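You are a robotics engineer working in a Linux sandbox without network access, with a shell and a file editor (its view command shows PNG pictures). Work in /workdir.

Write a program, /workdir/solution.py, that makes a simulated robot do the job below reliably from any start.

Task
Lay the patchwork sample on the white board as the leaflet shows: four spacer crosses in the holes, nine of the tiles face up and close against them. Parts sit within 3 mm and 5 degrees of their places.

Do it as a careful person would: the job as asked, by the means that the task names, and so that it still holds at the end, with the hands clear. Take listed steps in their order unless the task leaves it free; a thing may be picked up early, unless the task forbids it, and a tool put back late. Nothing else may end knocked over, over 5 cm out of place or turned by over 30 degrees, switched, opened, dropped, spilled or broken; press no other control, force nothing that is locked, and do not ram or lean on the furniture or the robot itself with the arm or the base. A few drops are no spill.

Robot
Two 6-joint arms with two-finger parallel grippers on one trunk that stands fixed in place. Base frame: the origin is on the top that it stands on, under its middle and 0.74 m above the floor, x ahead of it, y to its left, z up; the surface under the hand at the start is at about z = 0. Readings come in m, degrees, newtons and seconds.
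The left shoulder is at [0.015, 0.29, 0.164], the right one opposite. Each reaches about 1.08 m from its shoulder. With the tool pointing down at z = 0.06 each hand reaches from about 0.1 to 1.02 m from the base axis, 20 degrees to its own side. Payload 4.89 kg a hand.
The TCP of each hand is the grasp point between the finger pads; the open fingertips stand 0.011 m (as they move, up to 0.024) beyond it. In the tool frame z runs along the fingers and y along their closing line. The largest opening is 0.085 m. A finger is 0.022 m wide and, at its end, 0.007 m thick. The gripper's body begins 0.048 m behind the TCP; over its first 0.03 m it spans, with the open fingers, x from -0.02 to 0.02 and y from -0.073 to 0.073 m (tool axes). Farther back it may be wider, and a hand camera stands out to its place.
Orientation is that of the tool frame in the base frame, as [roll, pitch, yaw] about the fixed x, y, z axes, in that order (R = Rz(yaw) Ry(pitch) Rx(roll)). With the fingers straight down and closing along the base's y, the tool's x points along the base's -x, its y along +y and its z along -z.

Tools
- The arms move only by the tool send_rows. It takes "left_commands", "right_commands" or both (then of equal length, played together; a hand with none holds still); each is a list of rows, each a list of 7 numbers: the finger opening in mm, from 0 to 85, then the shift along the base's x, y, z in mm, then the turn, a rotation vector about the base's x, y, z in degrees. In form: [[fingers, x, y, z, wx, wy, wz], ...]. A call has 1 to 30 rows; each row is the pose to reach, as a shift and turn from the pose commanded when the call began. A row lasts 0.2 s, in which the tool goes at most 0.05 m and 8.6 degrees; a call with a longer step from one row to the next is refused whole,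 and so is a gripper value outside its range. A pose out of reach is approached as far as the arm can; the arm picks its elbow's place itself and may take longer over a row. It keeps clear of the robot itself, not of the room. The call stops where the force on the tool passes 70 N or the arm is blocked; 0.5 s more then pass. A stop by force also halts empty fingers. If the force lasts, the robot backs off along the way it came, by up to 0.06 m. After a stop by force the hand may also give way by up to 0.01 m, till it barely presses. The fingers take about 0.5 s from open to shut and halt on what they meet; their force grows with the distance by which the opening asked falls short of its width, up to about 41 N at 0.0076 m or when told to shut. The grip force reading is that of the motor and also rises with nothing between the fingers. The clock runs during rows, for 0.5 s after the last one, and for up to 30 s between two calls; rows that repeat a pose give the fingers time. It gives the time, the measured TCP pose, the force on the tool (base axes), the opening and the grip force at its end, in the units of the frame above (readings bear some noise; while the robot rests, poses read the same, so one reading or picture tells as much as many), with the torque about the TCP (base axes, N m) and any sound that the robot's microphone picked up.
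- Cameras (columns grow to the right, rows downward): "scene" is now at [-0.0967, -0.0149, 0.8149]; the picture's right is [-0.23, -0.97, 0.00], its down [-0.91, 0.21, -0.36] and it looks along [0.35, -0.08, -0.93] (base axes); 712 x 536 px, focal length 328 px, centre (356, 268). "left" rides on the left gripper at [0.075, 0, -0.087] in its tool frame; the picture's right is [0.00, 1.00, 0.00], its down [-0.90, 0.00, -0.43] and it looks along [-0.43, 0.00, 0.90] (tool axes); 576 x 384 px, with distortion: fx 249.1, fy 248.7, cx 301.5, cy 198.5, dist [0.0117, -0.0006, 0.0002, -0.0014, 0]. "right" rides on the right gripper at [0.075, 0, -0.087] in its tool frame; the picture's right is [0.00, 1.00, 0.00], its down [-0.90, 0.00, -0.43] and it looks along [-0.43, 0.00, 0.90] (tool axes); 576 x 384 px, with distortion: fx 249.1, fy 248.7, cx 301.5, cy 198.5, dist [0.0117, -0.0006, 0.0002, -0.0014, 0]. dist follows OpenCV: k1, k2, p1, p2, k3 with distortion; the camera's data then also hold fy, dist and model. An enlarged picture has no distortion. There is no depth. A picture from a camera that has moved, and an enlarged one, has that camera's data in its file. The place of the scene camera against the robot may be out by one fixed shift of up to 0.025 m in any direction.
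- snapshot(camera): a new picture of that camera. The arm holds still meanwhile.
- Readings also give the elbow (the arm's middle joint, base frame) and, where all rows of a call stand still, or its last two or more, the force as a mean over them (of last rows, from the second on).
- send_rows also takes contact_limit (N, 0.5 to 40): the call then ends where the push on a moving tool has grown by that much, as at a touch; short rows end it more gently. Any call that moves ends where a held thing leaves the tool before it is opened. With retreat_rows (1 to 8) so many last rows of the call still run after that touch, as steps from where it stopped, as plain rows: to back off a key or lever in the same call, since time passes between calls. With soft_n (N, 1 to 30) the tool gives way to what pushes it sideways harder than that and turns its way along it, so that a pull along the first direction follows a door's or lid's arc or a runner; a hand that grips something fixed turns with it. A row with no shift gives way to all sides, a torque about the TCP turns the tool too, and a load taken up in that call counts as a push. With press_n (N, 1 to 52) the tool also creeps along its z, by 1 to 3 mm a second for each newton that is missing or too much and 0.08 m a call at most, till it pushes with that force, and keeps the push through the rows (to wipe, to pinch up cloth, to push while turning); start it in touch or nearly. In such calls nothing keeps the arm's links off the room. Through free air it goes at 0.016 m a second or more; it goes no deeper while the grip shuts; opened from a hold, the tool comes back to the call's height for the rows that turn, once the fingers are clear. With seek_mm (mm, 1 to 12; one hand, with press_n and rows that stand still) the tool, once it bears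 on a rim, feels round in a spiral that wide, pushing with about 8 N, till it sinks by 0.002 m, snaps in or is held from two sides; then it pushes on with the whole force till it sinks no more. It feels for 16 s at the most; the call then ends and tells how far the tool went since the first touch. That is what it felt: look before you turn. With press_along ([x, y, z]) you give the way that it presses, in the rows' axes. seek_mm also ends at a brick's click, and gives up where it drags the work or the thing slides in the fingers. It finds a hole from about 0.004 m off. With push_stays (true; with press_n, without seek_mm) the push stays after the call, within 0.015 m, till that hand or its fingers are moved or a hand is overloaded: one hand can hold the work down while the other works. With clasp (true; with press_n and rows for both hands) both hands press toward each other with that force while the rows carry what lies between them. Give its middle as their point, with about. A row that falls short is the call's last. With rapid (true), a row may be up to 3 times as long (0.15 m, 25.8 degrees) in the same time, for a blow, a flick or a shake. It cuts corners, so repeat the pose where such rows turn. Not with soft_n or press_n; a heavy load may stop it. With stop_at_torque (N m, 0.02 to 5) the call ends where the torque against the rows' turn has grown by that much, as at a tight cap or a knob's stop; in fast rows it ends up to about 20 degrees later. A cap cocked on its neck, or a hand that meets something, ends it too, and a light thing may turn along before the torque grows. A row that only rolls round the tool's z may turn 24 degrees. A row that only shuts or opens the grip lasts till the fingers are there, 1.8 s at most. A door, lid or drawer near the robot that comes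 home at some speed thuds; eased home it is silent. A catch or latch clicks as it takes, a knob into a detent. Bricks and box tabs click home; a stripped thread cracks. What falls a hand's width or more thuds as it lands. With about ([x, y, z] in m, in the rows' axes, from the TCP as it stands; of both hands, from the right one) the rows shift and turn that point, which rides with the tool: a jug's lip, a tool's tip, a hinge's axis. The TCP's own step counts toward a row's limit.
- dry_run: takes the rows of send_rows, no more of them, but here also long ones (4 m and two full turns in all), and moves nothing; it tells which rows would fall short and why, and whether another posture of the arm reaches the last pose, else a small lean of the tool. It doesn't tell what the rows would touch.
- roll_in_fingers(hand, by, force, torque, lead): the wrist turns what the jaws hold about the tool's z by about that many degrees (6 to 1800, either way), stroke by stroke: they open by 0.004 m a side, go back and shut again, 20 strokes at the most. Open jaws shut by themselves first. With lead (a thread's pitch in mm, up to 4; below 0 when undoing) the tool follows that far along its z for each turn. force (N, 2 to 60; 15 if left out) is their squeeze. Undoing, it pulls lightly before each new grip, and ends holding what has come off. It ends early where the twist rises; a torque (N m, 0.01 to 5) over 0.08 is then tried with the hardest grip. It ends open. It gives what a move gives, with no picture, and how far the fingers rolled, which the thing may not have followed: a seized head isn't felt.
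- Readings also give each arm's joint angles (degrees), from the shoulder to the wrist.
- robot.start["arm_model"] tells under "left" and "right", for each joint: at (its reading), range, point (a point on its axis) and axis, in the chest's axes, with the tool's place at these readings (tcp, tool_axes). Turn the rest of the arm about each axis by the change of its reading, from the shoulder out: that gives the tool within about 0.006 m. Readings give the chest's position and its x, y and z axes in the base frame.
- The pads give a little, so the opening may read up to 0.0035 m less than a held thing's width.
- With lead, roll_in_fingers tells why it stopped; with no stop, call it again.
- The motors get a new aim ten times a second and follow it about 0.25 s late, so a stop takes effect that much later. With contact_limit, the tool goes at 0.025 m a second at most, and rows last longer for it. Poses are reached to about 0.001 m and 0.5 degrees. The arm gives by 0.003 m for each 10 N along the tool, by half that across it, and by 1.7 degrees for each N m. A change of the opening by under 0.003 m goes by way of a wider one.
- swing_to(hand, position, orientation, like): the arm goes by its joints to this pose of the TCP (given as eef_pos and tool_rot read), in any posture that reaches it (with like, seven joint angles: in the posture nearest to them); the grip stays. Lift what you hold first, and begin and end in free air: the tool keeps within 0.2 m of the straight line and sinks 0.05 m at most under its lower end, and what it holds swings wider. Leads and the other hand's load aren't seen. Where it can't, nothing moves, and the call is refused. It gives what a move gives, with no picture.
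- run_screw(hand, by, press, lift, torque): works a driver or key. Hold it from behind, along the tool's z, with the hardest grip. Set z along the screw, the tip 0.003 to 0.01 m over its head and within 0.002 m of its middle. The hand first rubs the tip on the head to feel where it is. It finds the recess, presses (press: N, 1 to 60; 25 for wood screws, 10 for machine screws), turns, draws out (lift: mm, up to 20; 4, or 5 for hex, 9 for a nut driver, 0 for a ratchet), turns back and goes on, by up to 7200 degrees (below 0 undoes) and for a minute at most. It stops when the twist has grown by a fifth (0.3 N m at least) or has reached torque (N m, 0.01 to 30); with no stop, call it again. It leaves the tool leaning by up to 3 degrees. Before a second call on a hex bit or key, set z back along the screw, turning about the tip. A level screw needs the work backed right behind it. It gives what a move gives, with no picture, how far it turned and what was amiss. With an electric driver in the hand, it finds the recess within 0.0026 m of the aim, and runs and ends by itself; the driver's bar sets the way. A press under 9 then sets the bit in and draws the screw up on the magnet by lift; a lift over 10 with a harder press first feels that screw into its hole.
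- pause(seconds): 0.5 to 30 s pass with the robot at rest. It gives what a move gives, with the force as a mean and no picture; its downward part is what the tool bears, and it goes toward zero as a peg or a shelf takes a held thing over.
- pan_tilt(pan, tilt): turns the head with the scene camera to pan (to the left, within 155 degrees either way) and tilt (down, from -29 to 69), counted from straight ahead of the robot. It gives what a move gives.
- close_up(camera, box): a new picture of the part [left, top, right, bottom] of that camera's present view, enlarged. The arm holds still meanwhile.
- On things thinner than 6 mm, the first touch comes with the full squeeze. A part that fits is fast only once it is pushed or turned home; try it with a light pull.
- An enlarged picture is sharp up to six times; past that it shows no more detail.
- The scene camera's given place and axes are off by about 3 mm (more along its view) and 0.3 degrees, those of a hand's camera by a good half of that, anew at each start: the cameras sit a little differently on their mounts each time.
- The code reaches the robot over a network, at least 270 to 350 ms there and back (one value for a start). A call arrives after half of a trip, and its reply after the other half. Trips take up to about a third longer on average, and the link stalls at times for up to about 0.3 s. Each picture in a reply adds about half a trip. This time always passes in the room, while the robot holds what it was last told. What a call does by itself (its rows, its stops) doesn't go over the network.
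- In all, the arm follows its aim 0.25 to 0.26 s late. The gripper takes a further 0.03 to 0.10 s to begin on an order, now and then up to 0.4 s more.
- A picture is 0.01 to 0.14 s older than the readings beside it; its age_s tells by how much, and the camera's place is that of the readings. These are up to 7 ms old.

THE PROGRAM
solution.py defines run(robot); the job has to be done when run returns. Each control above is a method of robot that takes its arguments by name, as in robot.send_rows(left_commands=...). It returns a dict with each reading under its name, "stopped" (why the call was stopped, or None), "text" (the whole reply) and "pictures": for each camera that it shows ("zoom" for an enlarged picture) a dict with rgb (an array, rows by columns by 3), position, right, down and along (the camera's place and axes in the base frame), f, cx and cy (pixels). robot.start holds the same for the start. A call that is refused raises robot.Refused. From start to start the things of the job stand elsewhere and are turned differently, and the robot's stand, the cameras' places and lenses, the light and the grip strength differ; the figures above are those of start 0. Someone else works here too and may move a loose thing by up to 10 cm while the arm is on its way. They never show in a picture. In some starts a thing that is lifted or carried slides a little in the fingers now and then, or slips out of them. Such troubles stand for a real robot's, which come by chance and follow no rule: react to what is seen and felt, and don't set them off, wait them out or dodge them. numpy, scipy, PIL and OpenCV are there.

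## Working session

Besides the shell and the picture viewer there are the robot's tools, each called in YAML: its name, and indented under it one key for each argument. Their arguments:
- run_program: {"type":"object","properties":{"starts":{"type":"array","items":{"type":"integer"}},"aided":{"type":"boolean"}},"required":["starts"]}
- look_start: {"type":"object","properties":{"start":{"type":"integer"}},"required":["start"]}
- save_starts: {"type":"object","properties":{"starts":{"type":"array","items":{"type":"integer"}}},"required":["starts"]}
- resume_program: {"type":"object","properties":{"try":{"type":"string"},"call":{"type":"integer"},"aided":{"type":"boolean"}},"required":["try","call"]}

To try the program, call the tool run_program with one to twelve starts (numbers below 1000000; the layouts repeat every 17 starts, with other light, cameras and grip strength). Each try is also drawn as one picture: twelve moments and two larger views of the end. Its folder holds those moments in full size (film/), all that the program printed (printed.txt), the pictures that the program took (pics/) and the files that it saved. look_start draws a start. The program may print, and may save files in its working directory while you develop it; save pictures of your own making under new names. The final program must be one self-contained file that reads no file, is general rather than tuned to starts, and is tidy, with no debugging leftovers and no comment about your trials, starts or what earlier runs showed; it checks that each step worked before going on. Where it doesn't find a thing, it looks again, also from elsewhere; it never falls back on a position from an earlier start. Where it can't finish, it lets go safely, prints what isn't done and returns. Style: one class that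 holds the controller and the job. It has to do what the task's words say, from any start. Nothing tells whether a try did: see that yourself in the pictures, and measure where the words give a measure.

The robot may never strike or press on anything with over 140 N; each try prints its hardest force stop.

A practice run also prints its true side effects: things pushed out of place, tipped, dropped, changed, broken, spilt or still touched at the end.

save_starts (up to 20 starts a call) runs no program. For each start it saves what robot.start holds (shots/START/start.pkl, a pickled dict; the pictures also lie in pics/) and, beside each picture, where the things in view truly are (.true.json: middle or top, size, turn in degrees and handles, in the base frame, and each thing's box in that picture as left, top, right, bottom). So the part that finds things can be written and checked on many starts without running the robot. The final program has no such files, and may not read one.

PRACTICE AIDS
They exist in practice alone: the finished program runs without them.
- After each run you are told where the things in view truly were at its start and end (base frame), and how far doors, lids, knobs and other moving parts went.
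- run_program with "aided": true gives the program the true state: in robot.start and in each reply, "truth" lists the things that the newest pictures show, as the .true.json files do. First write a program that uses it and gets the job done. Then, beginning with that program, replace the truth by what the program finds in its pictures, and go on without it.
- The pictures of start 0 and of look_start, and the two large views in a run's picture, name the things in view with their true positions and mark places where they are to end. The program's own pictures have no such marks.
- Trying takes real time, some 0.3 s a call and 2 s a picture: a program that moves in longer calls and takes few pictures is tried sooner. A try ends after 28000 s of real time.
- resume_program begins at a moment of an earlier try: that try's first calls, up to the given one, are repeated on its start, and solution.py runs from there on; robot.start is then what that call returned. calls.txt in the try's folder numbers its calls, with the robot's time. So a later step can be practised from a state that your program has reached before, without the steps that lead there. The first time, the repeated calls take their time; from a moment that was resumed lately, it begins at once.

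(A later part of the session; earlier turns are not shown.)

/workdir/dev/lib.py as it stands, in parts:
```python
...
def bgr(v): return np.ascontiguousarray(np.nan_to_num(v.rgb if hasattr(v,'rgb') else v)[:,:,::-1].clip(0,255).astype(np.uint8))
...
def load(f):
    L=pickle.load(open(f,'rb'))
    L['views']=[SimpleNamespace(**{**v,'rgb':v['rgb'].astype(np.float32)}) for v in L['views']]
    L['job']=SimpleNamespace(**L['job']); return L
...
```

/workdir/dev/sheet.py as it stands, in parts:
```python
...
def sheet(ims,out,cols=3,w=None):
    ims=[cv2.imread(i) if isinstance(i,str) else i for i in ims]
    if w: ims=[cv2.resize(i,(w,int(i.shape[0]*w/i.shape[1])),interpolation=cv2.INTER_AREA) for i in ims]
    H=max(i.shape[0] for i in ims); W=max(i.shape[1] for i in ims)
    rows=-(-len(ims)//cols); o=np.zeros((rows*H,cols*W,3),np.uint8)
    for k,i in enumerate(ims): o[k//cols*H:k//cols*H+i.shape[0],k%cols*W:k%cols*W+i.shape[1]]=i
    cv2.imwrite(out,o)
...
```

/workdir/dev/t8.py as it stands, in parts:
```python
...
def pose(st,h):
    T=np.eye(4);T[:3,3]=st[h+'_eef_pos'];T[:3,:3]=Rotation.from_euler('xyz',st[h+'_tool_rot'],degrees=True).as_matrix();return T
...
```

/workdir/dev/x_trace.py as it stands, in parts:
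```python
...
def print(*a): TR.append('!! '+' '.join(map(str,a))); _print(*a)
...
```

run_program:
  starts: [0,1,2,4,5,8,9,11,12,14,15,16]

```text
start 0: the program ran to its end; ended at 1352 s after 497 calls; force stops 0; side effects: none; picture: runs/014_start0/film.png
truly, at the start (base frame, m): spacer cross middle [0.417, -0.238, 0.018], turned -27.0 degrees; spacer cross middle [0.45, -0.354, 0.027], turned -86.0 degrees; spacer cross middle [0.452, -0.399, 0.027], turned -86.0 degrees; spacer cross middle [0.35, -0.385, 0.018], turned 10.0 degrees; daisy tile middle [0.306, 0.268, 0.005], turned -77.0 degrees; trellis tile middle [0.281, -0.304, 0.005], turned 172.0 degrees; star tile middle [0.129, 0.28, 0.005], turned 76.0 degrees; diamond tile middle [0.42, 0.073, 0.005], turned -85.0 degrees; chequered tile middle [0.115, -0.076, 0.005], turned -140.0 degrees; petal tile middle [0.192, -0.268, 0.005], turned 136.0 degrees; lattice tile middle [0.429, 0.202, 0.005], turned 65.0 degrees; leaflet middle [0.6, 0.088, 0.133], turned -94.0 degrees; pattern card middle [0.62, -0.301, 0.111], turned -69.0 degrees; spacer stand middle [0.451, -0.376, 0.009], turned -86.0 degrees; striped tile middle [0.34, 0.08, 0.005], turned -90.0 degrees; cube pattern tile middle [0.25, 0.17, 0.005], turned -90.0 degrees
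truly, at the end (base frame, m): spacer cross middle [0.348, -0.072, 0.027], turned 0.0 degrees; spacer cross middle [0.348, -0.128, 0.027], turned 0.0 degrees; spacer cross middle [0.292, -0.128, 0.027], turned 0.0 degrees; spacer cross middle [0.292, -0.072, 0.027], turned 90.0 degrees; daisy tile middle [0.32, -0.1, 0.023], turned 180.0 degrees; trellis tile middle [0.377, -0.1, 0.023], turned -90.0 degrees; star tile middle [0.129, 0.28, 0.005], turned 76.0 degrees; wheel tile middle [0.059, -0.367, 0.005], turned -62.0 degrees; diamond tile middle [0.42, 0.073, 0.005], turned -85.0 degrees; chequered tile middle [0.115, -0.076, 0.005], turned -140.0 degrees; petal tile middle [0.192, -0.268, 0.005], turned 136.0 degrees; square pattern tile middle [0.272, -0.417, 0.005], turned -18.0 degrees; lattice tile middle [0.429, 0.202, 0.005], turned 65.0 degrees; cube pattern tile middle [0.25, 0.17, 0.005], turned -90.0 degrees; striped tile middle [0.34, 0.08, 0.005], turned -90.0 degrees; leaflet middle [0.6, 0.088, 0.133], turned -94.0 degrees
Trouble with the left tile: the fingers are 40 mm apart and do not hold the left tile.
Trouble with the left tile: the left tile is not seen.
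Trouble with the left tile: the left tile is not seen.
Trouble with the left tile: the left tile is not seen.
Trouble with the left tile: the left tile is not seen.
Trouble with the left tile: the left tile is not seen.
Not done: the left tile, the right tile, the near tile, the far left tile, the far right tile, the near left tile, the near right tile

start 1: the program ran to its end; ended at 641 s after 279 calls; force stops 0; side effects: none; picture: runs/014_start1/film.png
truly, at the start (base frame, m): spacer cross middle [0.361, -0.224, 0.018], turned -143.0 degrees; spacer cross middle [0.375, -0.277, 0.018], turned -125.0 degrees; spacer cross middle [0.282, -0.369, 0.018], turned 140.0 degrees; spacer cross middle [0.321, -0.458, 0.018], turned 176.0 degrees; daisy tile middle [0.329, 0.241, 0.005], turned -100.0 degrees; trellis tile middle [0.295, -0.231, 0.005], turned -74.0 degrees; star tile middle [0.06, 0.15, 0.005], turned 135.0 degrees; wheel tile middle [0.06, -0.244, 0.005], turned 144.0 degrees; diamond tile middle [0.418, 0.141, 0.005], turned 77.0 degrees; chequered tile middle [0.168, 0.088, 0.005], turned -19.0 degrees; petal tile middle [0.12, -0.069, 0.005], turned -76.0 degrees; lattice tile middle [0.428, 0.217, 0.005], turned -88.0 degrees; pattern card middle [0.566, -0.371, 0.111], turned -86.0 degrees; leaflet middle [0.577, 0.074, 0.133], turned -87.0 degrees; spacer stand middle [0.42, -0.31, 0.009], turned -90.0 degrees; striped tile middle [0.34, 0.13, 0.005], turned -90.0 degrees
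truly, at the end (base frame, m): spacer cross middle [0.348, -0.078, 0.027], turned -90.0 degrees; spacer cross middle [0.198, 0.022, 0.013], turned -142.0 degrees; daisy tile middle [0.329, 0.241, 0.005], turned -100.0 degrees; trellis tile middle [0.295, -0.231, 0.005], turned -74.0 degrees; star tile middle [0.06, 0.15, 0.005], turned 135.0 degrees; wheel tile middle [0.06, -0.244, 0.005], turned 144.0 degrees; diamond tile middle [0.418, 0.141, 0.005], turned 77.0 degrees; chequered tile middle [0.168, 0.088, 0.005], turned -19.0 degrees; petal tile middle [0.12, -0.069, 0.005], turned -76.0 degrees; square pattern tile middle [0.179, -0.4, 0.005], turned 3.0 degrees; lattice tile middle [0.428, 0.217, 0.005], turned -88.0 degrees; striped tile middle [0.34, 0.13, 0.005], turned -90.0 degrees; cube pattern tile middle [0.25, 0.22, 0.005], turned -90.0 degrees; leaflet middle [0.577, 0.074, 0.133], turned -87.0 degrees; spacer stand middle [0.42, -0.31, 0.009], turned -90.0 degrees
Trouble with the near right cross: the fingers are 0 mm apart and do not hold the cross.
Trouble with the near right cross: the right hand was stopped on its way down: stopped in row 8 (right hand): the held thing left the tool; the commanded pose is now the measured one.
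Trouble with the near right cross: there is no room for the fingers at the cross.
Trouble with the near right cross: there is no room for the fingers at the cross.
Trouble with the near right cross: there is no room for the fingers at the cross.
Trouble with the near right cross: there is no room for the fingers at the cross.
Not done: the near right cross, the middle tile, the far tile, the left tile, the right tile, the near tile, the far left tile, the far right tile, the near left tile, the near right tile

start 2: the program ran to its end; ended at 1720 s after 668 calls; force stops 0; side effects: none; picture: runs/014_start2/film.png
truly, at the start (base frame, m): spacer cross middle [0.429, -0.045, 0.018], turned 2.0 degrees; spacer cross middle [0.207, -0.127, 0.018], turned -81.0 degrees; spacer cross middle [0.297, -0.23, 0.018], turned -43.0 degrees; spacer cross middle [0.419, -0.304, 0.027], turned -81.0 degrees; daisy tile middle [0.318, 0.327, 0.005], turned -90.0 degrees; trellis tile middle [0.275, -0.154, 0.005], turned -84.0 degrees; star tile middle [0.355, 0.435, 0.005], turned 154.0 degrees; wheel tile middle [0.136, -0.197, 0.005], turned 82.0 degrees; diamond tile middle [0.372, 0.209, 0.005], turned -110.0 degrees; chequered tile middle [0.018, 0.118, 0.005], turned 113.0 degrees; petal tile middle [0.1, 0.017, 0.005], turned -22.0 degrees; square pattern tile middle [0.227, -0.236, 0.005], turned -134.0 degrees; lattice tile middle [0.396, 0.308, 0.005], turned 140.0 degrees; pattern card middle [0.572, -0.225, 0.111], turned -103.0 degrees; leaflet middle [0.586, 0.233, 0.133], turned -97.0 degrees; spacer stand middle [0.408, -0.237, 0.009], turned -81.0 degrees
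truly, at the end (base frame, m): spacer cross middle [0.298, 0.078, 0.027], turned 0.0 degrees; spacer cross middle [0.298, 0.022, 0.027], turned -90.0 degrees; spacer cross middle [0.242, 0.078, 0.027], turned 0.0 degrees; spacer cross middle [0.242, 0.022, 0.027], turned 0.0 degrees; daisy tile middle [0.27, 0.05, 0.023], turned -90.0 degrees; trellis tile middle [0.327, 0.05, 0.023], turned -90.0 degrees; star tile middle [0.213, 0.05, 0.023], turned 0.0 degrees; wheel tile middle [0.271, 0.106, 0.023], turned 180.0 degrees; diamond tile middle [0.27, -0.006, 0.023], turned -90.0 degrees; chequered tile middle [0.326, 0.105, 0.023], turned -90.0 degrees; petal tile middle [0.1, 0.017, 0.005], turned -22.0 degrees; square pattern tile middle [0.227, -0.236, 0.005], turned -134.0 degrees; lattice tile middle [0.396, 0.308, 0.005], turned 140.0 degrees; striped tile middle [0.29, 0.23, 0.005], turned -90.0 degrees; cube pattern tile middle [0.2, 0.32, 0.005], turned -90.0 degrees; leaflet middle [0.586, 0.233, 0.133], turned -97.0 degrees
Trouble with the far right tile: the far right tile is not seen.
Trouble with the far right tile: the far right tile is not seen.
Trouble with the far right tile: the far right tile is not seen.
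Trouble with the far right tile: the far right tile is not seen.
Trouble with the far right tile: the far right tile is not seen.
Trouble with the far right tile: the far right tile is not seen.
Not done: the far right tile, the near left tile, the near right tile

start 4: the program ran to its end; ended at 1129 s after 585 calls; force stops 0; side effects: none; picture: runs/014_start4/film.png
truly, at the start (base frame, m): spacer cross middle [0.482, -0.139, 0.027], turned -96.0 degrees; spacer cross middle [0.477, -0.183, 0.027], turned -96.0 degrees; spacer cross middle [0.404, -0.257, 0.018], turned -98.0 degrees; spacer cross middle [0.254, -0.398, 0.018], turned 1.0 degrees; daisy tile middle [0.357, 0.257, 0.005], turned -85.0 degrees; trellis tile middle [0.362, -0.178, 0.005], turned 141.0 degrees; star tile middle [0.395, 0.381, 0.005], turned -90.0 degrees; wheel tile middle [0.193, -0.28, 0.005], turned -73.0 degrees; diamond tile middle [0.468, 0.149, 0.005], turned -72.0 degrees; chequered tile middle [0.163, 0.131, 0.005], turned 136.0 degrees; petal tile middle [0.08, -0.074, 0.005], turned 74.0 degrees; square pattern tile middle [0.284, -0.287, 0.005], turned 139.0 degrees; lattice tile middle [0.469, 0.246, 0.005], turned -69.0 degrees; leaflet middle [0.629, 0.179, 0.133], turned -86.0 degrees; pattern card middle [0.626, -0.245, 0.111], turned -91.0 degrees; spacer stand middle [0.475, -0.206, 0.009], turned -96.0 degrees
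truly, at the end (base frame, m): spacer cross middle [0.348, 0.028, 0.027], turned -90.0 degrees; spacer cross middle [0.348, -0.028, 0.027], turned -90.0 degrees; spacer cross middle [0.292, 0.028, 0.027], turned -90.0 degrees; spacer cross middle [0.292, -0.028, 0.027], turned 0.0 degrees; daisy tile middle [0.32, 0.0, 0.023], turned -90.0 degrees; trellis tile middle [0.376, 0.0, 0.023], turned -180.0 degrees; star tile middle [0.263, 0.0, 0.023], turned 90.0 degrees; wheel tile middle [0.32, 0.056, 0.023], turned 90.0 degrees; diamond tile middle [0.319, -0.056, 0.023], turned 0.0 degrees; chequered tile middle [0.375, 0.056, 0.023], turned 90.0 degrees; petal tile middle [0.376, -0.056, 0.023], turned 90.0 degrees; square pattern tile middle [0.263, 0.056, 0.023], turned -180.0 degrees; lattice tile middle [0.264, -0.055, 0.023], turned 180.0 degrees

start 5: the program ran to its end; ended at 1270 s after 623 calls; force stops 0; side effects: none; picture: runs/014_start5/film.png
truly, at the start (base frame, m): spacer cross middle [0.307, -0.213, 0.018], turned -120.0 degrees; spacer cross middle [0.387, -0.19, 0.018], turned 179.0 degrees; spacer cross middle [0.449, -0.406, 0.018], turned -128.0 degrees; spacer cross middle [0.351, -0.463, 0.018], turned -138.0 degrees; daisy tile middle [0.292, 0.238, 0.005], turned -63.0 degrees; trellis tile middle [0.215, -0.221, 0.005], turned -92.0 degrees; star tile middle [0.185, 0.303, 0.005], turned 100.0 degrees; diamond tile middle [0.364, 0.138, 0.005], turned 99.0 degrees; chequered tile middle [0.097, 0.055, 0.005], turned -69.0 degrees; petal tile middle [-0.001, -0.156, 0.005], turned 91.0 degrees; square pattern tile middle [0.25, -0.361, 0.005], turned -108.0 degrees; lattice tile middle [0.404, 0.242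, 0.005], turned -97.0 degrees; leaflet middle [0.574, 0.114, 0.133], turned -95.0 degrees; pattern card middle [0.601, -0.25, 0.111], turned -100.0 degrees; spacer stand middle [0.37, -0.31, 0.009], turned -90.0 degrees; striped tile middle [0.29, 0.13, 0.005], turned -90.0 degrees
truly, at the end (base frame, m): spacer cross middle [0.298, -0.022, 0.027], turned 90.0 degrees; spacer cross middle [0.298, -0.078, 0.027], turned 180.0 degrees; spacer cross middle [0.242, -0.022, 0.027], turned -90.0 degrees; spacer cross middle [0.242, -0.078, 0.027], turned -90.0 degrees; daisy tile middle [0.27, -0.05, 0.023], turned 180.0 degrees; trellis tile middle [0.326, -0.05, 0.023], turned 0.0 degrees; star tile middle [0.214, -0.05, 0.023], turned -180.0 degrees; wheel tile middle [0.27, 0.006, 0.023], turned -180.0 degrees; diamond tile middle [0.27, -0.106, 0.023], turned -180.0 degrees; chequered tile middle [0.325, 0.005, 0.023], turned -90.0 degrees; petal tile middle [0.325, -0.106, 0.023], turned 90.0 degrees; square pattern tile middle [0.215, 0.007, 0.023], turned -90.0 degrees; lattice tile middle [0.214, -0.106, 0.023], turned -180.0 degrees
Trouble with the far left cross: the cross does not sit in the fingers as expected.
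Trouble with the right tile: the fingers are 40 mm apart and do not hold the right tile.

start 8: the program ran to its end; ended at 290 s after 126 calls; force stops 0; side effects: none; picture: runs/014_start8/film.png
truly, at the start (base frame, m): spacer cross middle [0.369, -0.249, 0.018], turned 82.0 degrees; spacer cross middle [0.342, -0.346, 0.018], turned 7.0 degrees; spacer cross middle [0.482, -0.403, 0.009], turned 80.0 degrees; spacer cross middle [0.453, -0.466, 0.018], turned -176.0 degrees; daisy tile middle [0.368, 0.248, 0.005], turned -165.0 degrees; trellis tile middle [0.319, -0.289, 0.005], turned -93.0 degrees; star tile middle [0.253, 0.363, 0.005], turned -72.0 degrees; wheel tile middle [0.179, -0.387, 0.005], turned 72.0 degrees; diamond tile middle [0.484, 0.006, 0.005], turned -75.0 degrees; chequered tile middle [0.222, 0.076, 0.005], turned -44.0 degrees; petal tile middle [0.127, -0.204, 0.005], turned 109.0 degrees; square pattern tile middle [0.337, -0.476, 0.005], turned -73.0 degrees; lattice tile middle [0.485, 0.155, 0.005], turned -35.0 degrees; pattern card middle [0.582, -0.368, 0.111], turned -89.0 degrees; leaflet middle [0.646, 0.055, 0.133], turned -88.0 degrees; spacer stand middle [0.438, -0.342, 0.009], turned -100.0 degrees
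truly, at the end (base frame, m): spacer cross middle [0.348, -0.072, 0.027], turned 90.0 degrees; spacer cross middle [0.342, -0.346, 0.018], turned 7.0 degrees; spacer cross middle [0.482, -0.403, 0.009], turned 80.0 degrees; spacer cross middle [0.453, -0.466, 0.018], turned -176.0 degrees; daisy tile middle [0.368, 0.248, 0.005], turned -165.0 degrees; trellis tile middle [0.319, -0.289, 0.005], turned -93.0 degrees; star tile middle [0.253, 0.363, 0.005], turned -72.0 degrees; wheel tile middle [0.179, -0.387, 0.005], turned 72.0 degrees; diamond tile middle [0.484, 0.006, 0.005], turned -75.0 degrees; chequered tile middle [0.222, 0.076, 0.005], turned -44.0 degrees; petal tile middle [0.127, -0.204, 0.005], turned 109.0 degrees; square pattern tile middle [0.337, -0.476, 0.005], turned -73.0 degrees; lattice tile middle [0.485, 0.155, 0.005], turned -35.0 degrees
Trouble with the far right cross: no hand gets at the cross.
Trouble with the far right cross: no hand gets at the cross.
Trouble with the far right cross: no hand gets at the cross.
Trouble with the far right cross: no hand gets at the cross.
Trouble with the far right cross: no hand gets at the cross.
Trouble with the far right cross: no hand gets at the cross.
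Not done: the far right cross, the near left cross, the near right cross, the middle tile, the far tile, the left tile, the right tile, the near tile, the far left tile, the far right tile, the near left tile, the near right tile

start 9: the program ran to its end; ended at 1261 s after 620 calls; force stops 0; side effects: none; picture: runs/014_start9/film.png
truly, at the start (base frame, m): spacer cross middle [0.399, -0.118, 0.011], turned -89.0 degrees; spacer cross middle [0.422, -0.185, 0.018], turned -171.0 degrees; spacer cross middle [0.359, -0.251, 0.018], turned 172.0 degrees; spacer cross middle [0.481, -0.191, 0.027], turned -90.0 degrees; daisy tile middle [0.428, 0.299, 0.005], turned -94.0 degrees; trellis tile middle [0.309, -0.127, 0.005], turned 58.0 degrees; wheel tile middle [0.2, -0.251, 0.005], turned 169.0 degrees; diamond tile middle [0.422, 0.215, 0.005], turned -77.0 degrees; chequered tile middle [0.229, 0.241, 0.005], turned 55.0 degrees; petal tile middle [0.157, -0.037, 0.005], turned 143.0 degrees; square pattern tile middle [0.279, -0.255, 0.005], turned -99.0 degrees; lattice tile middle [0.349, 0.416, 0.005], turned 93.0 degrees; leaflet middle [0.644, 0.166, 0.133], turned -94.0 degrees; pattern card middle [0.614, -0.216, 0.111], turned -85.0 degrees; spacer stand middle [0.481, -0.123, 0.009], turned -90.0 degrees; cube pattern tile middle [0.25, 0.32, 0.005], turned -90.0 degrees
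truly, at the end (base frame, m): spacer cross middle [0.348, 0.078, 0.027], turned -90.0 degrees; spacer cross middle [0.348, 0.022, 0.027], turned -91.0 degrees; spacer cross middle [0.292, 0.022, 0.027], turned 180.0 degrees; spacer cross middle [0.292, 0.078, 0.027], turned -90.0 degrees; daisy tile middle [0.32, 0.05, 0.023], turned -90.0 degrees; trellis tile middle [0.377, 0.05, 0.023], turned 90.0 degrees; star tile middle [0.264, 0.05, 0.023], turned 90.0 degrees; wheel tile middle [0.32, 0.106, 0.023], turned -90.0 degrees; diamond tile middle [0.32, -0.007, 0.023], turned -90.0 degrees; chequered tile middle [0.375, 0.106, 0.023], turned 90.0 degrees; petal tile middle [0.375, -0.006, 0.023], turned -1.0 degrees; square pattern tile middle [0.264, 0.105, 0.023], turned 0.0 degrees; lattice tile middle [0.265, -0.006, 0.023], turned 0.0 degrees

start 11: the program ran to its end; ended at 1179 s after 586 calls; force stops 0; side effects: none; picture: runs/014_start11/film.png
truly, at the start (base frame, m): spacer cross middle [0.422, -0.108, 0.018], turned 139.0 degrees; spacer cross middle [0.428, -0.191, 0.018], turned -96.0 degrees; spacer cross middle [0.444, -0.337, 0.018], turned 97.0 degrees; spacer cross middle [0.453, -0.388, 0.018], turned -83.0 degrees; daisy tile middle [0.299, 0.271, 0.005], turned 141.0 degrees; trellis tile middle [0.284, -0.217, 0.005], turned 80.0 degrees; star tile middle [0.071, 0.259, 0.005], turned 145.0 degrees; wheel tile middle [0.194, -0.386, 0.005], turned 39.0 degrees; diamond tile middle [0.395, 0.119, 0.005], turned -97.0 degrees; chequered tile middle [0.105, 0.07, 0.005], turned 21.0 degrees; petal tile middle [0.102, -0.182, 0.005], turned 22.0 degrees; square pattern tile middle [0.176, -0.264, 0.005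], turned 170.0 degrees; lattice tile middle [0.389, 0.244, 0.005], turned 161.0 degrees; pattern card middle [0.592, -0.292, 0.111], turned -94.0 degrees; leaflet middle [0.58, 0.075, 0.133], turned -94.0 degrees; spacer stand middle [0.37, -0.31, 0.009], turned -90.0 degrees
truly, at the end (base frame, m): spacer cross middle [0.298, -0.022, 0.027], turned -180.0 degrees; spacer cross middle [0.298, -0.078, 0.027], turned -90.0 degrees; spacer cross middle [0.242, -0.078, 0.027], turned 180.0 degrees; spacer cross middle [0.242, -0.022, 0.027], turned 0.0 degrees; daisy tile middle [0.27, -0.05, 0.023], turned 90.0 degrees; trellis tile middle [0.326, -0.05, 0.023], turned -180.0 degrees; star tile middle [0.214, -0.05, 0.023], turned 90.0 degrees; wheel tile middle [0.27, 0.006, 0.023], turned 90.0 degrees; diamond tile middle [0.27, -0.107, 0.023], turned -90.0 degrees; chequered tile middle [0.325, 0.006, 0.023], turned 90.0 degrees; petal tile middle [0.326, -0.106, 0.023], turned 0.0 degrees; square pattern tile middle [0.214, 0.006, 0.023], turned 180.0 degrees; lattice tile middle [0.213, -0.106, 0.023], turned 90.0 degrees

start 12: the program ran to its end; ended at 464 s after 189 calls; force stops 0; side effects: none; picture: runs/014_start12/film.png
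truly, at the start (base frame, m): spacer cross middle [0.376, -0.198, 0.011], turned 105.0 degrees; spacer cross middle [0.27, -0.156, 0.018], turned -37.0 degrees; spacer cross middle [0.302, -0.372, 0.018], turned 9.0 degrees; spacer cross middle [0.41, -0.445, 0.018], turned 55.0 degrees; daisy tile middle [0.361, 0.3, 0.005], turned -74.0 degrees; trellis tile middle [0.328, -0.198, 0.005], turned -86.0 degrees; wheel tile middle [0.075, -0.251, 0.005], turned -71.0 degrees; diamond tile middle [0.427, 0.184, 0.005], turned 149.0 degrees; chequered tile middle [0.211, 0.188, 0.005], turned 29.0 degrees; petal tile middle [0.143, -0.066, 0.005], turned -103.0 degrees; square pattern tile middle [0.298, -0.285, 0.005], turned -94.0 degrees; lattice tile middle [0.452, 0.294, 0.005], turned -129.0 degrees; pattern card middle [0.644, -0.258, 0.111], turned -90.0 degrees; spacer stand middle [0.463, -0.269, 0.009], turned -77.0 degrees; leaflet middle [0.631, 0.122, 0.133], turned -98.0 degrees
truly, at the end (base frame, m): spacer cross middle [0.376, -0.198, 0.011], turned 105.0 degrees; spacer cross middle [0.27, -0.156, 0.018], turned -37.0 degrees; spacer cross middle [0.302, -0.372, 0.018], turned 9.0 degrees; spacer cross middle [0.41, -0.445, 0.018], turned 55.0 degrees; daisy tile middle [0.361, 0.3, 0.005], turned -74.0 degrees; trellis tile middle [0.328, -0.198, 0.005], turned -86.0 degrees; wheel tile middle [0.075, -0.251, 0.005], turned -71.0 degrees; diamond tile middle [0.427, 0.184, 0.005], turned 149.0 degrees; chequered tile middle [0.211, 0.188, 0.005], turned 29.0 degrees; petal tile middle [0.143, -0.066, 0.005], turned -103.0 degrees; square pattern tile middle [0.298, -0.285, 0.005], turned -94.0 degrees; lattice tile middle [0.452, 0.294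, 0.005], turned -129.0 degrees; spacer stand middle [0.463, -0.269, 0.009], turned -77.0 degrees; pattern card middle [0.644, -0.258, 0.111], turned -90.0 degrees; striped tile middle [0.34, 0.18, 0.005], turned -90.0 degrees; leaflet middle [0.631, 0.122, 0.133], turned -98.0 degrees
Trouble with the far left cross: there is no room for the fingers at the cross.
Trouble with the far left cross: there is no room for the fingers at the cross.
Trouble with the far left cross: there is no room for the fingers at the cross.
Trouble with the far left cross: there is no room for the fingers at the cross.
Trouble with the far left cross: there is no room for the fingers at the cross.
Trouble with the far left cross: there is no room for the fingers at the cross.
Not done: the far left cross, the far right cross, the near left cross, the near right cross, the middle tile, the far tile, the left tile, the right tile, the near tile, the far left tile, the far right tile, the near left tile, the near right tile

start 14: the program ran to its end; ended at 1302 s after 639 calls; force stops 0; side effects: none; picture: runs/014_start14/film.png
truly, at the start (base frame, m): spacer cross middle [0.464, -0.057, 0.027], turned -110.0 degrees; spacer cross middle [0.259, -0.15, 0.018], turned -155.0 degrees; spacer cross middle [0.321, -0.118, 0.018], turned -107.0 degrees; spacer cross middle [0.3, -0.216, 0.018], turned -140.0 degrees; trellis tile middle [0.274, -0.026, 0.005], turned -44.0 degrees; star tile middle [0.329, 0.422, 0.005], turned -3.0 degrees; wheel tile middle [0.108, -0.167, 0.005], turned 82.0 degrees; diamond tile middle [0.433, 0.24, 0.005], turned 89.0 degrees; chequered tile middle [0.016, 0.251, 0.005], turned 32.0 degrees; petal tile middle [0.025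, 0.106, 0.005], turned -105.0 degrees; square pattern tile middle [0.16, -0.035, 0.005], turned -46.0 degrees; lattice tile middle [0.441, 0.453, 0.005], turned 66.0 degrees; pattern card middle [0.612, -0.047, 0.111], turned -88.0 degrees; spacer stand middle [0.442, -0.121, 0.009], turned -110.0 degrees; leaflet middle [0.602, 0.309, 0.133], turned -92.0 degrees; striped tile middle [0.29, 0.33, 0.005], turned -90.0 degrees
truly, at the end (base frame, m): spacer cross middle [0.298, 0.122, 0.027], turned -89.0 degrees; spacer cross middle [0.242, 0.178, 0.027], turned -90.0 degrees; spacer cross middle [0.298, 0.178, 0.027], turned -89.0 degrees; daisy tile middle [0.27, 0.15, 0.023], turned 90.0 degrees; trellis tile middle [0.326, 0.15, 0.023], turned 0.0 degrees; star tile middle [0.214, 0.15, 0.023], turned -180.0 degrees; wheel tile middle [0.27, 0.207, 0.023], turned 180.0 degrees; diamond tile middle [0.27, 0.093, 0.023], turned 180.0 degrees; chequered tile middle [0.325, 0.206, 0.023], turned -90.0 degrees; petal tile middle [0.326, 0.095, 0.023], turned 90.0 degrees; square pattern tile middle [0.214, 0.206, 0.023], turned 0.0 degrees; lattice tile middle [0.214, 0.095, 0.023], turned 0.0 degrees
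Trouble with the middle tile: the middle tile does not sit in the fingers as expected.

start 15: the program ran to its end; ended at 1170 s after 573 calls; force stops 0; side effects: none; picture: runs/014_start15/film.png
truly, at the start (base frame, m): spacer cross middle [0.442, -0.208, 0.018], turned -104.0 degrees; spacer cross middle [0.449, -0.321, 0.009], turned 70.0 degrees; spacer cross middle [0.318, -0.374, 0.018], turned 124.0 degrees; daisy tile middle [0.274, 0.175, 0.005], turned -88.0 degrees; trellis tile middle [0.274, -0.281, 0.005], turned -150.0 degrees; star tile middle [0.091, 0.23, 0.005], turned 159.0 degrees; wheel tile middle [0.046, -0.287, 0.005], turned -71.0 degrees; diamond tile middle [0.375, 0.091, 0.005], turned 100.0 degrees; chequered tile middle [0.125, 0.109, 0.005], turned 73.0 degrees; petal tile middle [0.174, -0.268, 0.005], turned 34.0 degrees; square pattern tile middle [0.214, -0.385, 0.005], turned 141.0 degrees; lattice tile middle [0.373, 0.192, 0.005], turned -49.0 degrees; leaflet middle [0.552, 0.09, 0.133], turned -88.0 degrees; pattern card middle [0.578, -0.325, 0.111], turned -97.0 degrees; striped tile middle [0.29, 0.08, 0.005], turned -90.0 degrees; spacer stand middle [0.37, -0.36, 0.009], turned -90.0 degrees
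truly, at the end (base frame, m): spacer cross middle [0.298, -0.128, 0.027], turned 0.0 degrees; spacer cross middle [0.298, -0.072, 0.027], turned 0.0 degrees; spacer cross middle [0.242, -0.072, 0.027], turned -180.0 degrees; spacer cross middle [0.242, -0.128, 0.027], turned -90.0 degrees; daisy tile middle [0.27, -0.1, 0.023], turned -180.0 degrees; trellis tile middle [0.327, -0.1, 0.023], turned 0.0 degrees; star tile middle [0.214, -0.1, 0.023], turned 180.0 degrees; wheel tile middle [0.27, -0.043, 0.023], turned -90.0 degrees; diamond tile middle [0.27, -0.156, 0.023], turned 90.0 degrees; chequered tile middle [0.327, -0.044, 0.023], turned 90.0 degrees; petal tile middle [0.326, -0.157, 0.023], turned 90.0 degrees; square pattern tile middle [0.214, -0.045, 0.023], turned -90.0 degrees; lattice tile middle [0.213, -0.156, 0.023], turned -90.0 degrees

start 16: the program ran to its end; ended at 1239 s after 627 calls; force stops 0; side effects: none; picture: runs/014_start16/film.png
truly, at the start (base frame, m): spacer cross middle [0.469, -0.089, 0.018], turned -87.0 degrees; spacer cross middle [0.41, -0.247, 0.027], turned -92.0 degrees; spacer cross middle [0.408, -0.292, 0.027], turned -92.0 degrees; spacer cross middle [0.444, -0.409, 0.011], turned 15.0 degrees; daisy tile middle [0.324, 0.26, 0.005], turned -91.0 degrees; trellis tile middle [0.392, -0.136, 0.005], turned -90.0 degrees; star tile middle [0.136, 0.271, 0.005], turned -54.0 degrees; wheel tile middle [0.231, -0.304, 0.005], turned 62.0 degrees; diamond tile middle [0.465, 0.193, 0.005], turned -45.0 degrees; chequered tile middle [0.11, 0.094, 0.005], turned -164.0 degrees; petal tile middle [0.21, -0.196, 0.005], turned 9.0 degrees; square pattern tile middle [0.321, -0.241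, 0.005], turned -72.0 degrees; lattice tile middle [0.407, 0.29, 0.005], turned -55.0 degrees; pattern card middle [0.626, -0.201, 0.111], turned -76.0 degrees; leaflet middle [0.659, 0.16, 0.133], turned -88.0 degrees; spacer stand middle [0.409, -0.269, 0.009], turned -92.0 degrees
truly, at the end (base frame, m): spacer cross middle [0.348, 0.028, 0.027], turned 0.0 degrees; spacer cross middle [0.348, -0.028, 0.027], turned -91.0 degrees; spacer cross middle [0.292, 0.028, 0.027], turned -90.0 degrees; spacer cross middle [0.292, -0.028, 0.027], turned 90.0 degrees; daisy tile middle [0.32, 0.0, 0.023], turned -90.0 degrees; trellis tile middle [0.376, 0.0, 0.023], turned 0.0 degrees; star tile middle [0.264, -0.001, 0.023], turned -180.0 degrees; wheel tile middle [0.32, 0.056, 0.023], turned 180.0 degrees; diamond tile middle [0.32, -0.056, 0.023], turned -89.0 degrees; chequered tile middle [0.376, 0.056, 0.023], turned -90.0 degrees; petal tile middle [0.375, -0.056, 0.023], turned 0.0 degrees; square pattern tile middle [0.265, 0.055, 0.023], turned -90.0 degrees; lattice tile middle [0.264, -0.056, 0.023], turned -90.0 degrees
Trouble with the near right tile: the fingers are 40 mm apart and do not hold the near right tile.
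```

```bash
cd /workdir; for s in 0; do echo == $s; grep -n -A14 -B12 '!!' runs/014_start$s/trace.txt | head -60 | cut -c1-330; done
```

```text
== 0
42- 432.8 #209 see v43 middle tile [319.8, -99.9, 28.0] tilt 0.0 change [-0.1, 0.1, 0.0] [0.0, 0.0, 0.0]
43- 432.8 #209 plan far tile at [281.9, -304.4, 10.0] left park 55 lean 0.0 open 0.064 free 21.0 cost 1.5 goal [56.3, 0.0, 10.0] cpu 1.3
44- 440.8 #213 see v44 far tile [281.4, -304.0, 10.0] tilt 0.0 change [-0.4, 0.4, 0.0] [0.0, 0.0, -0.0]
45- 450.6 #217 settle [0.2, 0.0, -0.1] [-0.3, -0.1, 0.2]
46- 457.2 #221 held v45 [-0.2, 0.2, -0.4] [0.1, 0.1, -0.3] gap 0.052 F [0.0, 0.16, -0.32]
47- 463.4 #224 held v46 [-0.0, -0.0, 0.1] [-0.0, -0.0, -0.0] gap 0.052 F [0.15, 0.1, -0.54]
48- 468.9 #227 settle [0.4, 0.7, -0.1] [0.0, 0.1, 0.3]
49- 483.0 #235 lower True off [0.9, -0.5, 0.2] [-0.1, 0.0, 0.3]
50- 488.7 #239 see v47 far tile [376.8, -99.9, 28.0] tilt 0.0 change [0.6, -0.0, 0.0] [0.0, 0.0, 0.3]
51- 488.7 #239 plan left tile at [104.3, -307.8, 10.0] right park 55 lean 30.0 open 0.064 free 17.6 cost 10.1 goal [-0.0, 56.3, 10.0] cpu 0.4
52- 503.4 #244 see v48 left tile [103.6, -306.8, 10.0] tilt 0.0 change [-0.7, 0.9, 0.0] [0.0, 0.0, -0.1]
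53- 514.8 #249 settle [-0.3, -0.0, -0.0] [-0.1, -0.4, -0.1]
54:!! Trouble with the left tile: the fingers are 40 mm apart and do not hold the left tile.
55- 526.5 #260 survey tiles 8 crosses [([348.2, -71.6, 26.5], (0.0)), ([292.2, -71.4, 26.5], (0.0)), ([348.3, -127.6, 26.5], (0.0)), ([292.5, -127.9, 26.5], (0.0))] misfits [((0, 0), [0.2, 0.3, 0.0], (0.0)), ((1, 0), [1.2, 0.0, 0.0], (0.4)), ((-1, -1), [-164.2, -358.0, 18.0], (25.3)), ((-1, 1), [-8.3, -372.9, 18.0], (17.8)), ((1
56:!! Trouble with the left tile: the left tile is not seen.
57- 693.6 #309 survey tiles 8 crosses [([348.2, -71.6, 26.5], (0.0)), ([292.2, -71.4, 26.5], (0.0)), ([348.3, -127.6, 26.5], (0.0)), ([292.5, -127.9, 26.5], (0.0))] misfits [((0, 0), [0.2, 0.3, 0.0], (0.0)), ((1, 0), [1.2, 0.0, 0.0], (0.4)), ((-1, -1), [-164.2, -358.0, 18.0], (25.3)), ((-1, 1), [-8.3, -372.9, 18.0], (17.8)), ((1
58:!! Trouble with the left tile: the left tile is not seen.
59- 861.0 #358 survey tiles 8 crosses [([348.2, -71.6, 26.5], (0.0)), ([292.2, -71.4, 26.5], (0.0)), ([348.3, -127.6, 26.5], (0.0)), ([292.5, -127.9, 26.5], (0.0))] misfits [((0, 0), [0.2, 0.3, 0.0], (0.0)), ((1, 0), [1.2, 0.0, 0.0], (0.4)), ((-1, -1), [-164.2, -358.0, 18.0], (25.3)), ((-1, 1), [-8.3, -372.9, 18.0], (17.8)), ((1
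60:!! Trouble with the left tile: the left tile is not seen.
61-1025.8 #407 survey tiles 8 crosses [([348.2, -71.6, 26.5], (0.0)), ([292.2, -71.4, 26.5], (0.0)), ([348.3, -127.6, 26.5], (0.0)), ([292.5, -127.9, 26.5], (0.0))] misfits [((0, 0), [0.2, 0.3, 0.0], (0.0)), ((1, 0), [1.2, 0.0, 0.0], (0.4)), ((-1, -1), [-164.2, -358.0, 18.0], (25.3)), ((-1, 1), [-8.3, -372.9, 18.0], (17.8)), ((1
62:!! Trouble with the left tile: the left tile is not seen.
63-1195.4 #456 survey tiles 8 crosses [([348.2, -71.6, 26.5], (0.0)), ([292.2, -71.4, 26.5], (0.0)), ([348.3, -127.6, 26.5], (0.0)), ([292.5, -127.9, 26.5], (0.0))] misfits [((0, 0), [0.2, 0.3, 0.0], (0.0)), ((1, 0), [1.2, 0.0, 0.0], (0.4)), ((-1, -1), [-164.2, -358.0, 18.0], (25.3)), ((-1, 1), [-8.3, -372.9, 18.0], (17.8)), ((1
64:!! Trouble with the left tile: the left tile is not seen.
65:!! Not done: the left tile, the right tile, the near tile, the far left tile, the far right tile, the near left tile, the near right tile
```

```bash
cd /workdir; tail -n +2 runs/014_start1/trace.txt | cut -c1-260 | sed -n '1,200p' | awk 'NR>16' | head -70
```

```text
 233.9 #114 see v31 cross [348.1, -77.7, 9.0] tilt 0.0 change [0.1, 0.2, -0.0] [0.0, 0.0, -0.1]
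 233.9 #114 plan cross at [283.2, -369.2, -0.0] right park 55 lean 15.0 open 0.032 free 46.9 cost 2.0 goal [-28.0, 28.0, -9.0] cpu 0.6
 243.7 #118 see v32 cross [282.4, -368.8, -0.0] tilt 0.0 change [-0.8, 0.3, 0.0] [0.0, 0.0, -0.6]
 252.5 #121 settle [0.3, 0.2, -0.2] [0.1, -0.2, 0.2]
 259.3 #125 held v33 [-0.0, 0.2, 0.1] [0.1, -0.6, 0.2] gap 0.0117 F [0.03, 0.06, 0.33]
 265.2 #128 held v34 [0.2, 0.1, -1.0] [-0.0, 2.2, 0.1] gap 0.0117 F [0.09, -0.23, 0.11]
 269.6 #130 settle [0.2, -0.2, -0.8] [-0.1, 0.1, 0.1]
 281.6 #138 lower True off [0.4, 0.4, -1.4] [-0.2, 0.1, 0.1]
 287.9 #142 see v35 cross [292.1, -21.8, 9.0] tilt 0.0 change [0.2, 0.1, -0.0] [0.0, 0.0, 0.2]
 287.9 #142 plan cross at [322.7, -459.0, -0.0] right park 55 lean 0.0 open 0.032 free 49.0 cost 0.6 goal [-28.0, -28.0, -9.0] cpu 0.6
 298.6 #146 see v36 cross [321.5, -458.5, -0.0] tilt 0.0 change [-1.1, 0.6, 0.0] [0.0, 0.0, 0.2]
 309.9 #150 settle [0.3, 0.2, -0.1] [0.3, -0.1, -0.0]
!! Trouble with the near right cross: the fingers are 0 mm apart and do not hold the cross.
 323.5 #162 survey tiles 9 crosses [([347.9, -21.7, 26.5], (0.0)), ([292.1, -21.8, 26.5], (0.0)), ([348.1, -77.7, 26.5], (0.0)), ([248.9, -390.6, 9.2], (78.7))] misfits [((-1, -1), [-164.0, -323.1, 18.0], (1.6)), ((1, -1), [-255.3, -37.1, 18.0], (14.5))] cpu 1
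 323.5 #162 plan cross at [234.6, -381.1, 12.6] right park 55 lean 54.0 open 0.032 free 15.5 cost 1.3 goal [-28.0, -28.0, -9.0] cpu 0.2
 351.6 #167 see v44 cross [233.8, -380.4, 12.6] tilt 78.7 change [-0.9, 0.6, -0.0] [-0.0, 0.0, 0.1]
 374.2 #177 settle [0.2, -0.4, 0.1] [0.1, 0.2, 0.1]
 380.6 #181 held v45 [0.9, -0.1, -0.6] [-0.3, 2.5, 0.3] gap 0.0116 F [-0.29, 0.12, 0.0]
 387.0 #184 held v46 [-0.6, 0.1, 1.4] [-0.1, 1.1, -0.0] gap 0.0116 F [0.43, -0.02, -0.22]
 390.2 #187 held v47 [0.1, 0.0, -0.7] [-0.1, -1.7, -0.2] gap 0.0116 F [-0.09, 0.08, -0.06]
 394.5 #189 send NOT REACHED right {'contact_limit': 5} stopped in row 8 (right hand): the held thing left the tool; the commanded pose is now the measured one off [-0.2, -0.6, 0.2] [0.1, -0.1, 0.1] force [0.0, 0.7, 0.4]
!! Trouble with the near right cross: the right hand was stopped on its way down: stopped in row 8 (right hand): the held thing left the tool; the commanded pose is now the measured one.
 403.3 #199 survey tiles 9 crosses [([347.9, -21.7, 26.5], (0.0)), ([292.1, -21.8, 26.5], (0.0)), ([348.1, -77.7, 26.5], (0.0)), ([198.4, 21.6, 9.2], (78.7))] misfits [((-1, -1), [-164.0, -323.1, 18.0], (1.6)), ((1, -1), [-255.3, -37.1, 18.0], (14.5))] cpu 15.
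 403.3 #199 plan cross at [182.0, 26.6, 12.6] left park 55 lean 42.0 open 0.032 free -6.4 cost 31.5 goal [-28.0, -28.0, -9.0] cpu 0.3
 431.0 #203 see v55 cross [180.4, 28.0, 28.1] tilt 78.0 change [-1.6, 1.4, 15.5] [4.6, -0.9, -5.3]
 431.0 #203 plan cross at [180.4, 28.0, 28.1] left park 55 lean 54.0 open 0.032 free -2.8 cost 26.9 goal [-28.0, -28.0, -9.0] cpu 0.4
 437.3 #206 see v56 cross [182.1, 32.1, 21.6] tilt 74.4 change [1.7, 4.1, -6.5] [-31.4, 19.2, -0.3]
 437.3 #206 plan cross at [182.1, 32.1, 21.6] left park 55 lean 54.0 open 0.032 free -8.9 cost 32.9 goal [-28.0, -28.0, -9.0] cpu 0.4
 443.4 #209 see v57 cross [179.0, 25.4, 19.5] tilt 73.9 change [-3.2, -6.7, -2.1] [-19.4, 8.5, 23.0]
 443.4 #209 plan cross at [179.0, 25.4, 19.5] left park 55 lean 54.0 open 0.032 free -8.9 cost 33.0 goal [-28.0, -28.0, -9.0] cpu 0.4
 449.6 #212 see v58 cross [179.8, 29.4, 19.6] tilt 73.0 change [0.8, 4.0, 0.2] [-30.5, 11.4, -0.5]
!! Trouble with the near right cross: there is no room for the fingers at the cross.
 458.2 #221 survey tiles 9 crosses [([347.9, -21.7, 26.5], (0.0)), ([292.1, -21.8, 26.5], (0.0)), ([348.1, -77.7, 26.5], (0.0)), ([198.5, 21.6, 9.2], (78.7))] misfits [((-1, -1), [-164.0, -323.1, 18.0], (1.6)), ((1, -1), [-255.3, -37.1, 18.0], (14.5))] cpu 16.
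 458.2 #221 plan cross at [182.0, 26.5, 12.6] left park 55 lean 42.0 open 0.032 free -6.3 cost 34.5 goal [-28.0, -28.0, -9.0] cpu 0.5
 484.7 #224 see v66 cross [179.4, 28.1, 22.4] tilt 78.1 change [-2.6, 1.6, 9.7] [-2.9, 1.6, -4.2]
 484.7 #224 plan cross at [179.4, 28.1, 22.4] right park 55 lean 54.0 open 0.032 free -7.2 cost 32.1 goal [-28.0, -28.0, -9.0] cpu 0.5
 501.5 #229 see v67 cross [182.5, 32.3, 22.5] tilt 76.1 change [3.1, 4.2, 0.2] [-25.8, 15.0, -3.0]
 501.5 #229 plan cross at [182.5, 32.3, 22.5] right park 55 lean 54.0 open 0.032 free -7.2 cost 31.3 goal [-28.0, -28.0, -9.0] cpu 0.5
 508.6 #232 see v68 cross [179.1, 25.4, 20.9] tilt 74.0 change [-3.4, -6.9, -1.6] [-19.1, 10.4, 22.5]
 508.6 #232 plan cross at [179.1, 25.4, 20.9] right park 55 lean 54.0 open 0.032 free -8.1 cost 32.2 goal [-28.0, -28.0, -9.0] cpu 0.5
 515.8 #235 see v69 cross [180.3, 29.9, 19.9] tilt 73.8 change [1.2, 4.4, -1.0] [-30.4, 10.9, -0.0]
!! Trouble with the near right cross: there is no room for the fingers at the cross.
 525.6 #244 survey tiles 9 crosses [([347.9, -21.7, 26.5], (0.0)), ([292.1, -21.8, 26.5], (0.0)), ([348.1, -77.7, 26.5], (0.0)), ([198.5, 21.6, 9.2], (78.7))] misfits [((-1, -1), [-164.0, -323.1, 18.0], (1.6)), ((1, -1), [-255.3, -37.1, 18.0], (14.5))] cpu 17.
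 525.6 #244 plan cross at [182.0, 26.5, 12.6] left park 55 lean 42.0 open 0.032 free -6.2 cost 34.4 goal [-28.0, -28.0, -9.0] cpu 0.5
 552.0 #247 see v77 cross [180.4, 28.6, 26.0] tilt 78.1 change [-1.6, 2.2, 13.3] [2.8, -0.4, -6.4]
 552.0 #247 plan cross at [180.4, 28.6, 26.0] left park 55 lean 54.0 open 0.032 free -4.7 cost 31.7 goal [-28.0, -28.0, -9.0] cpu 0.4
 558.3 #250 see v78 cross [182.0, 31.9, 21.1] tilt 73.7 change [1.6, 3.3, -4.8] [-26.9, 18.2, -0.1]
 558.3 #250 plan cross at [182.0, 31.9, 21.1] left park 55 lean 54.0 open 0.032 free -9.6 cost 33.7 goal [-28.0, -28.0, -9.0] cpu 0.5
 565.0 #253 see v79 cross [178.9, 25.4, 19.4] tilt 73.2 change [-3.1, -6.5, -1.7] [-22.0, 9.6, 23.9]
 565.0 #253 plan cross at [178.9, 25.4, 19.4] left park 55 lean 54.0 open 0.032 free -9.3 cost 36.3 goal [-28.0, -28.0, -9.0] cpu 0.5
 571.9 #256 see v80 cross [180.2, 29.7, 20.2] tilt 72.6 change [1.3, 4.2, 0.7] [-30.0, 10.8, -0.3]
!! Trouble with the near right cross: there is no room for the fingers at the cross.
 581.2 #265 survey tiles 9 crosses [([347.9, -21.7, 26.5], (0.0)), ([292.1, -21.8, 26.5], (0.0)), ([348.1, -77.7, 26.5], (0.0)), ([198.5, 21.6, 9.2], (78.7))] misfits [((-1, -1), [-164.0, -323.1, 18.0], (1.6)), ((1, -1), [-255.3, -37.1, 18.0], (14.5))] cpu 17.
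 581.2 #265 plan cross at [182.1, 26.6, 12.6] left park 55 lean 42.0 open 0.032 free -6.3 cost 37.5 goal [-28.0, -28.0, -9.0] cpu 0.5
 607.9 #268 see v88 cross [180.5, 29.1, 24.5] tilt 77.7 change [-1.6, 2.5, 11.9] [-2.8, 2.1, -6.4]
 607.9 #268 plan cross at [180.5, 29.1, 24.5] right park 55 lean 54.0 open 0.032 free -6.0 cost 33.8 goal [-28.0, -28.0, -9.0] cpu 0.5
 622.0 #272 see v89 cross [182.2, 32.2, 21.1] tilt 74.3 change [1.7, 3.2, -3.3] [-24.0, 16.4, -0.3]
 622.0 #272 plan cross at [182.2, 32.2, 21.1] right park 55 lean 54.0 open 0.032 free -9.1 cost 33.2 goal [-28.0, -28.0, -9.0] cpu 0.5
 629.0 #275 see v90 cross [179.6, 25.5, 21.6] tilt 74.5 change [-2.6, -6.7, 0.5] [-21.0, 8.7, 22.8]
 629.0 #275 plan cross at [179.6, 25.5, 21.6] right park 55 lean 54.0 open 0.032 free -7.4 cost 34.5 goal [-28.0, -28.0, -9.0] cpu 0.6
 636.0 #278 see v91 cross [182.5, 32.6, 21.5] tilt 76.3 change [2.9, 7.2, -0.1] [17.4, -9.5, -22.3]
!! Trouble with the near right cross: there is no room for the fingers at the cross.
!! Not done: the near right cross, the middle tile, the far tile, the left tile, the right tile, the near tile, the far left tile, the far right tile, the near left tile, the near right tile
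```

```bash
cd /workdir; cat dev/lib.py; ls runs/014_start0 runs/014_start0/film; du -sh runs
```

```text
import glob,pickle,json,time,sys
open('/tmp/allparts%d.py'%__import__('os').getpid()+'','w').write(''.join(open(_f).read() for _f in sorted(glob.glob('/workdir/dev/p[0-9]*.py')))); exec(compile(open('/tmp/allparts%d.py'%__import__('os').getpid()+'').read(),'/tmp/allparts%d.py'%__import__('os').getpid()+'','exec'))
sys.path.insert(0,'/workdir/dev'); from sheet import sheet
np.set_printoptions(precision=4,suppress=True,linewidth=170)
def mkview(p,fix=np.eye(4)):
    T=frame(p['position'],Rotation.from_matrix(np.array([p['right'],p['down'],p['along']]).T).as_rotvec())
    return SimpleNamespace(rgb=p['rgb'].astype(np.float32),pose=fix@T,f=p['f'],centre=np.array([p['cx'],p['cy']])-.5)
def bgr(v): return np.ascontiguousarray(np.nan_to_num(v.rgb if hasattr(v,'rgb') else v)[:,:,::-1].clip(0,255).astype(np.uint8))
def draw_outline(im,v,outline,pose,col=(0,0,255)):
    for x,y,a,b,_ in outline:
        P=project(v,carried(pose,[(x+a,y+b,0),(x+a,y-b,0),(x-a,y-b,0),(x-a,y+b,0)]))
        cv2.polylines(im,[np.round(P*16).astype(np.int32)],True,col,1,cv2.LINE_AA,4)
def truth(s):
    o={}
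    for l in open('/workdir/view/all.txt'): pass
    return o
def load(f):
    L=pickle.load(open(f,'rb'))
    L['views']=[SimpleNamespace(**{**v,'rgb':v['rgb'].astype(np.float32)}) for v in L['views']]
    L['job']=SimpleNamespace(**L['job']); return L
def truth(s):
    import re
    t=open('/workdir/view/all.txt').read().split('--- ')[1+s%17]; o=[]
    for l in t.splitlines()[1:]:
        m=re.match(r'\s*(.*?) (\[.*?\]) (\[.*?\]) (\S+) (\S+)',l)
        if m: o.append((m[1],np.array(eval(m[2])),float(m[4]),float(m[5])))
    return o
NAME={(1,1):'chequered',(1,0):'trellis',(1,-1):'petal',(0,1):'wheel',(0,0):'daisy',(0,-1):'diamond',(-1,1):'square',(-1,0):'star',(-1,-1):'lattice'}
runs/014_start0:
calls.txt
film
film.png
first.pkl
log.pkl
pics
printed.txt
solution.py
trace.txt

runs/014_start0/film:
00_0s.png
01_47s.png
02_81s.png
03_136s.png
04_198s.png
05_313s.png
06_437s.png
07_641s.png
08_756s.png
09_951s.png
10_1119s.png
11_1352s.png
2.0G	runs
```

```bash
cd /workdir; cat dev/sheet.py; cat > /tmp/a.py <<'E'
import sys; sys.path.insert(0,'/workdir/dev')
from lib import *
L=load('runs/014_start0/log.pkl')
for i,v in enumerate(L['views'][47:68],47): print(i,v.camera,v.by[-2:],v.t, v.pose[:3,3])
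V=L['views']
sheet([bgr(V[i]) for i in (48,55,63,64,65,62)],'view/a.png',3)
E
python3 /tmp/a.py
```

```text
import sys,cv2,numpy as np
def sheet(ims,out,cols=3,w=None):
    ims=[cv2.imread(i) if isinstance(i,str) else i for i in ims]
    if w: ims=[cv2.resize(i,(w,int(i.shape[0]*w/i.shape[1])),interpolation=cv2.INTER_AREA) for i in ims]
    H=max(i.shape[0] for i in ims); W=max(i.shape[1] for i in ims)
    rows=-(-len(ims)//cols); o=np.zeros((rows*H,cols*W,3),np.uint8)
    for k,i in enumerate(ims): o[k//cols*H:k//cols*H+i.shape[0],k%cols*W:k%cols*W+i.shape[1]]=i
    cv2.imwrite(out,o)
if __name__=='__main__': sheet(sys.argv[3:],sys.argv[1],int(sys.argv[2]))
47 left ['see', 'look_round'] 488.7 [ 0.2996 -0.1006  0.1751]
48 right ['see', 'look_round'] 503.4 [ 0.104  -0.3075  0.2004]
49 scene ['survey', 'look_round'] 526.5 [-0.1    -0.0103  0.804 ]
50 scene ['g', 'survey'] 526.5 [-0.1    -0.0103  0.804 ]
51 scene ['g', 'survey'] 526.5 [-0.1    -0.0103  0.804 ]
52 scene ['g', 'survey'] 526.5 [-0.1    -0.0103  0.804 ]
53 scene ['g', 'survey'] 526.5 [-0.1    -0.0103  0.804 ]
54 scene ['g', 'survey'] 526.5 [-0.1    -0.0103  0.804 ]
55 scene ['g', 'survey'] 526.5 [-0.1    -0.0103  0.804 ]
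56 left ['search', 'look_round'] 551.8 [0.2539 0.1027 0.3365]
57 left ['search', 'look_round'] 562.3 [0.264  0.3431 0.3381]
58 left ['search', 'look_round'] 574.1 [0.3256 0.2007 0.3377]
59 left ['search', 'look_round'] 590.4 [0.3782 0.3924 0.3378]
60 left ['search', 'look_round'] 606.2 [ 0.3253 -0.099   0.3373]
61 right ['search', 'look_round'] 623.5 [ 0.2543 -0.1017  0.3344]
62 right ['search', 'look_round'] 634.4 [ 0.2639 -0.3443  0.3337]
63 right ['search', 'look_round'] 646.2 [ 0.3247 -0.1991  0.3338]
64 right ['search', 'look_round'] 667.9 [ 0.3772 -0.3924  0.3332]
65 right ['search', 'look_round'] 683.9 [0.3242 0.1006 0.3332]
66 scene ['survey', 'look_round'] 693.6 [-0.1    -0.0103  0.804 ]
67 scene ['g', 'survey'] 693.6 [-0.1    -0.0103  0.804 ]
```

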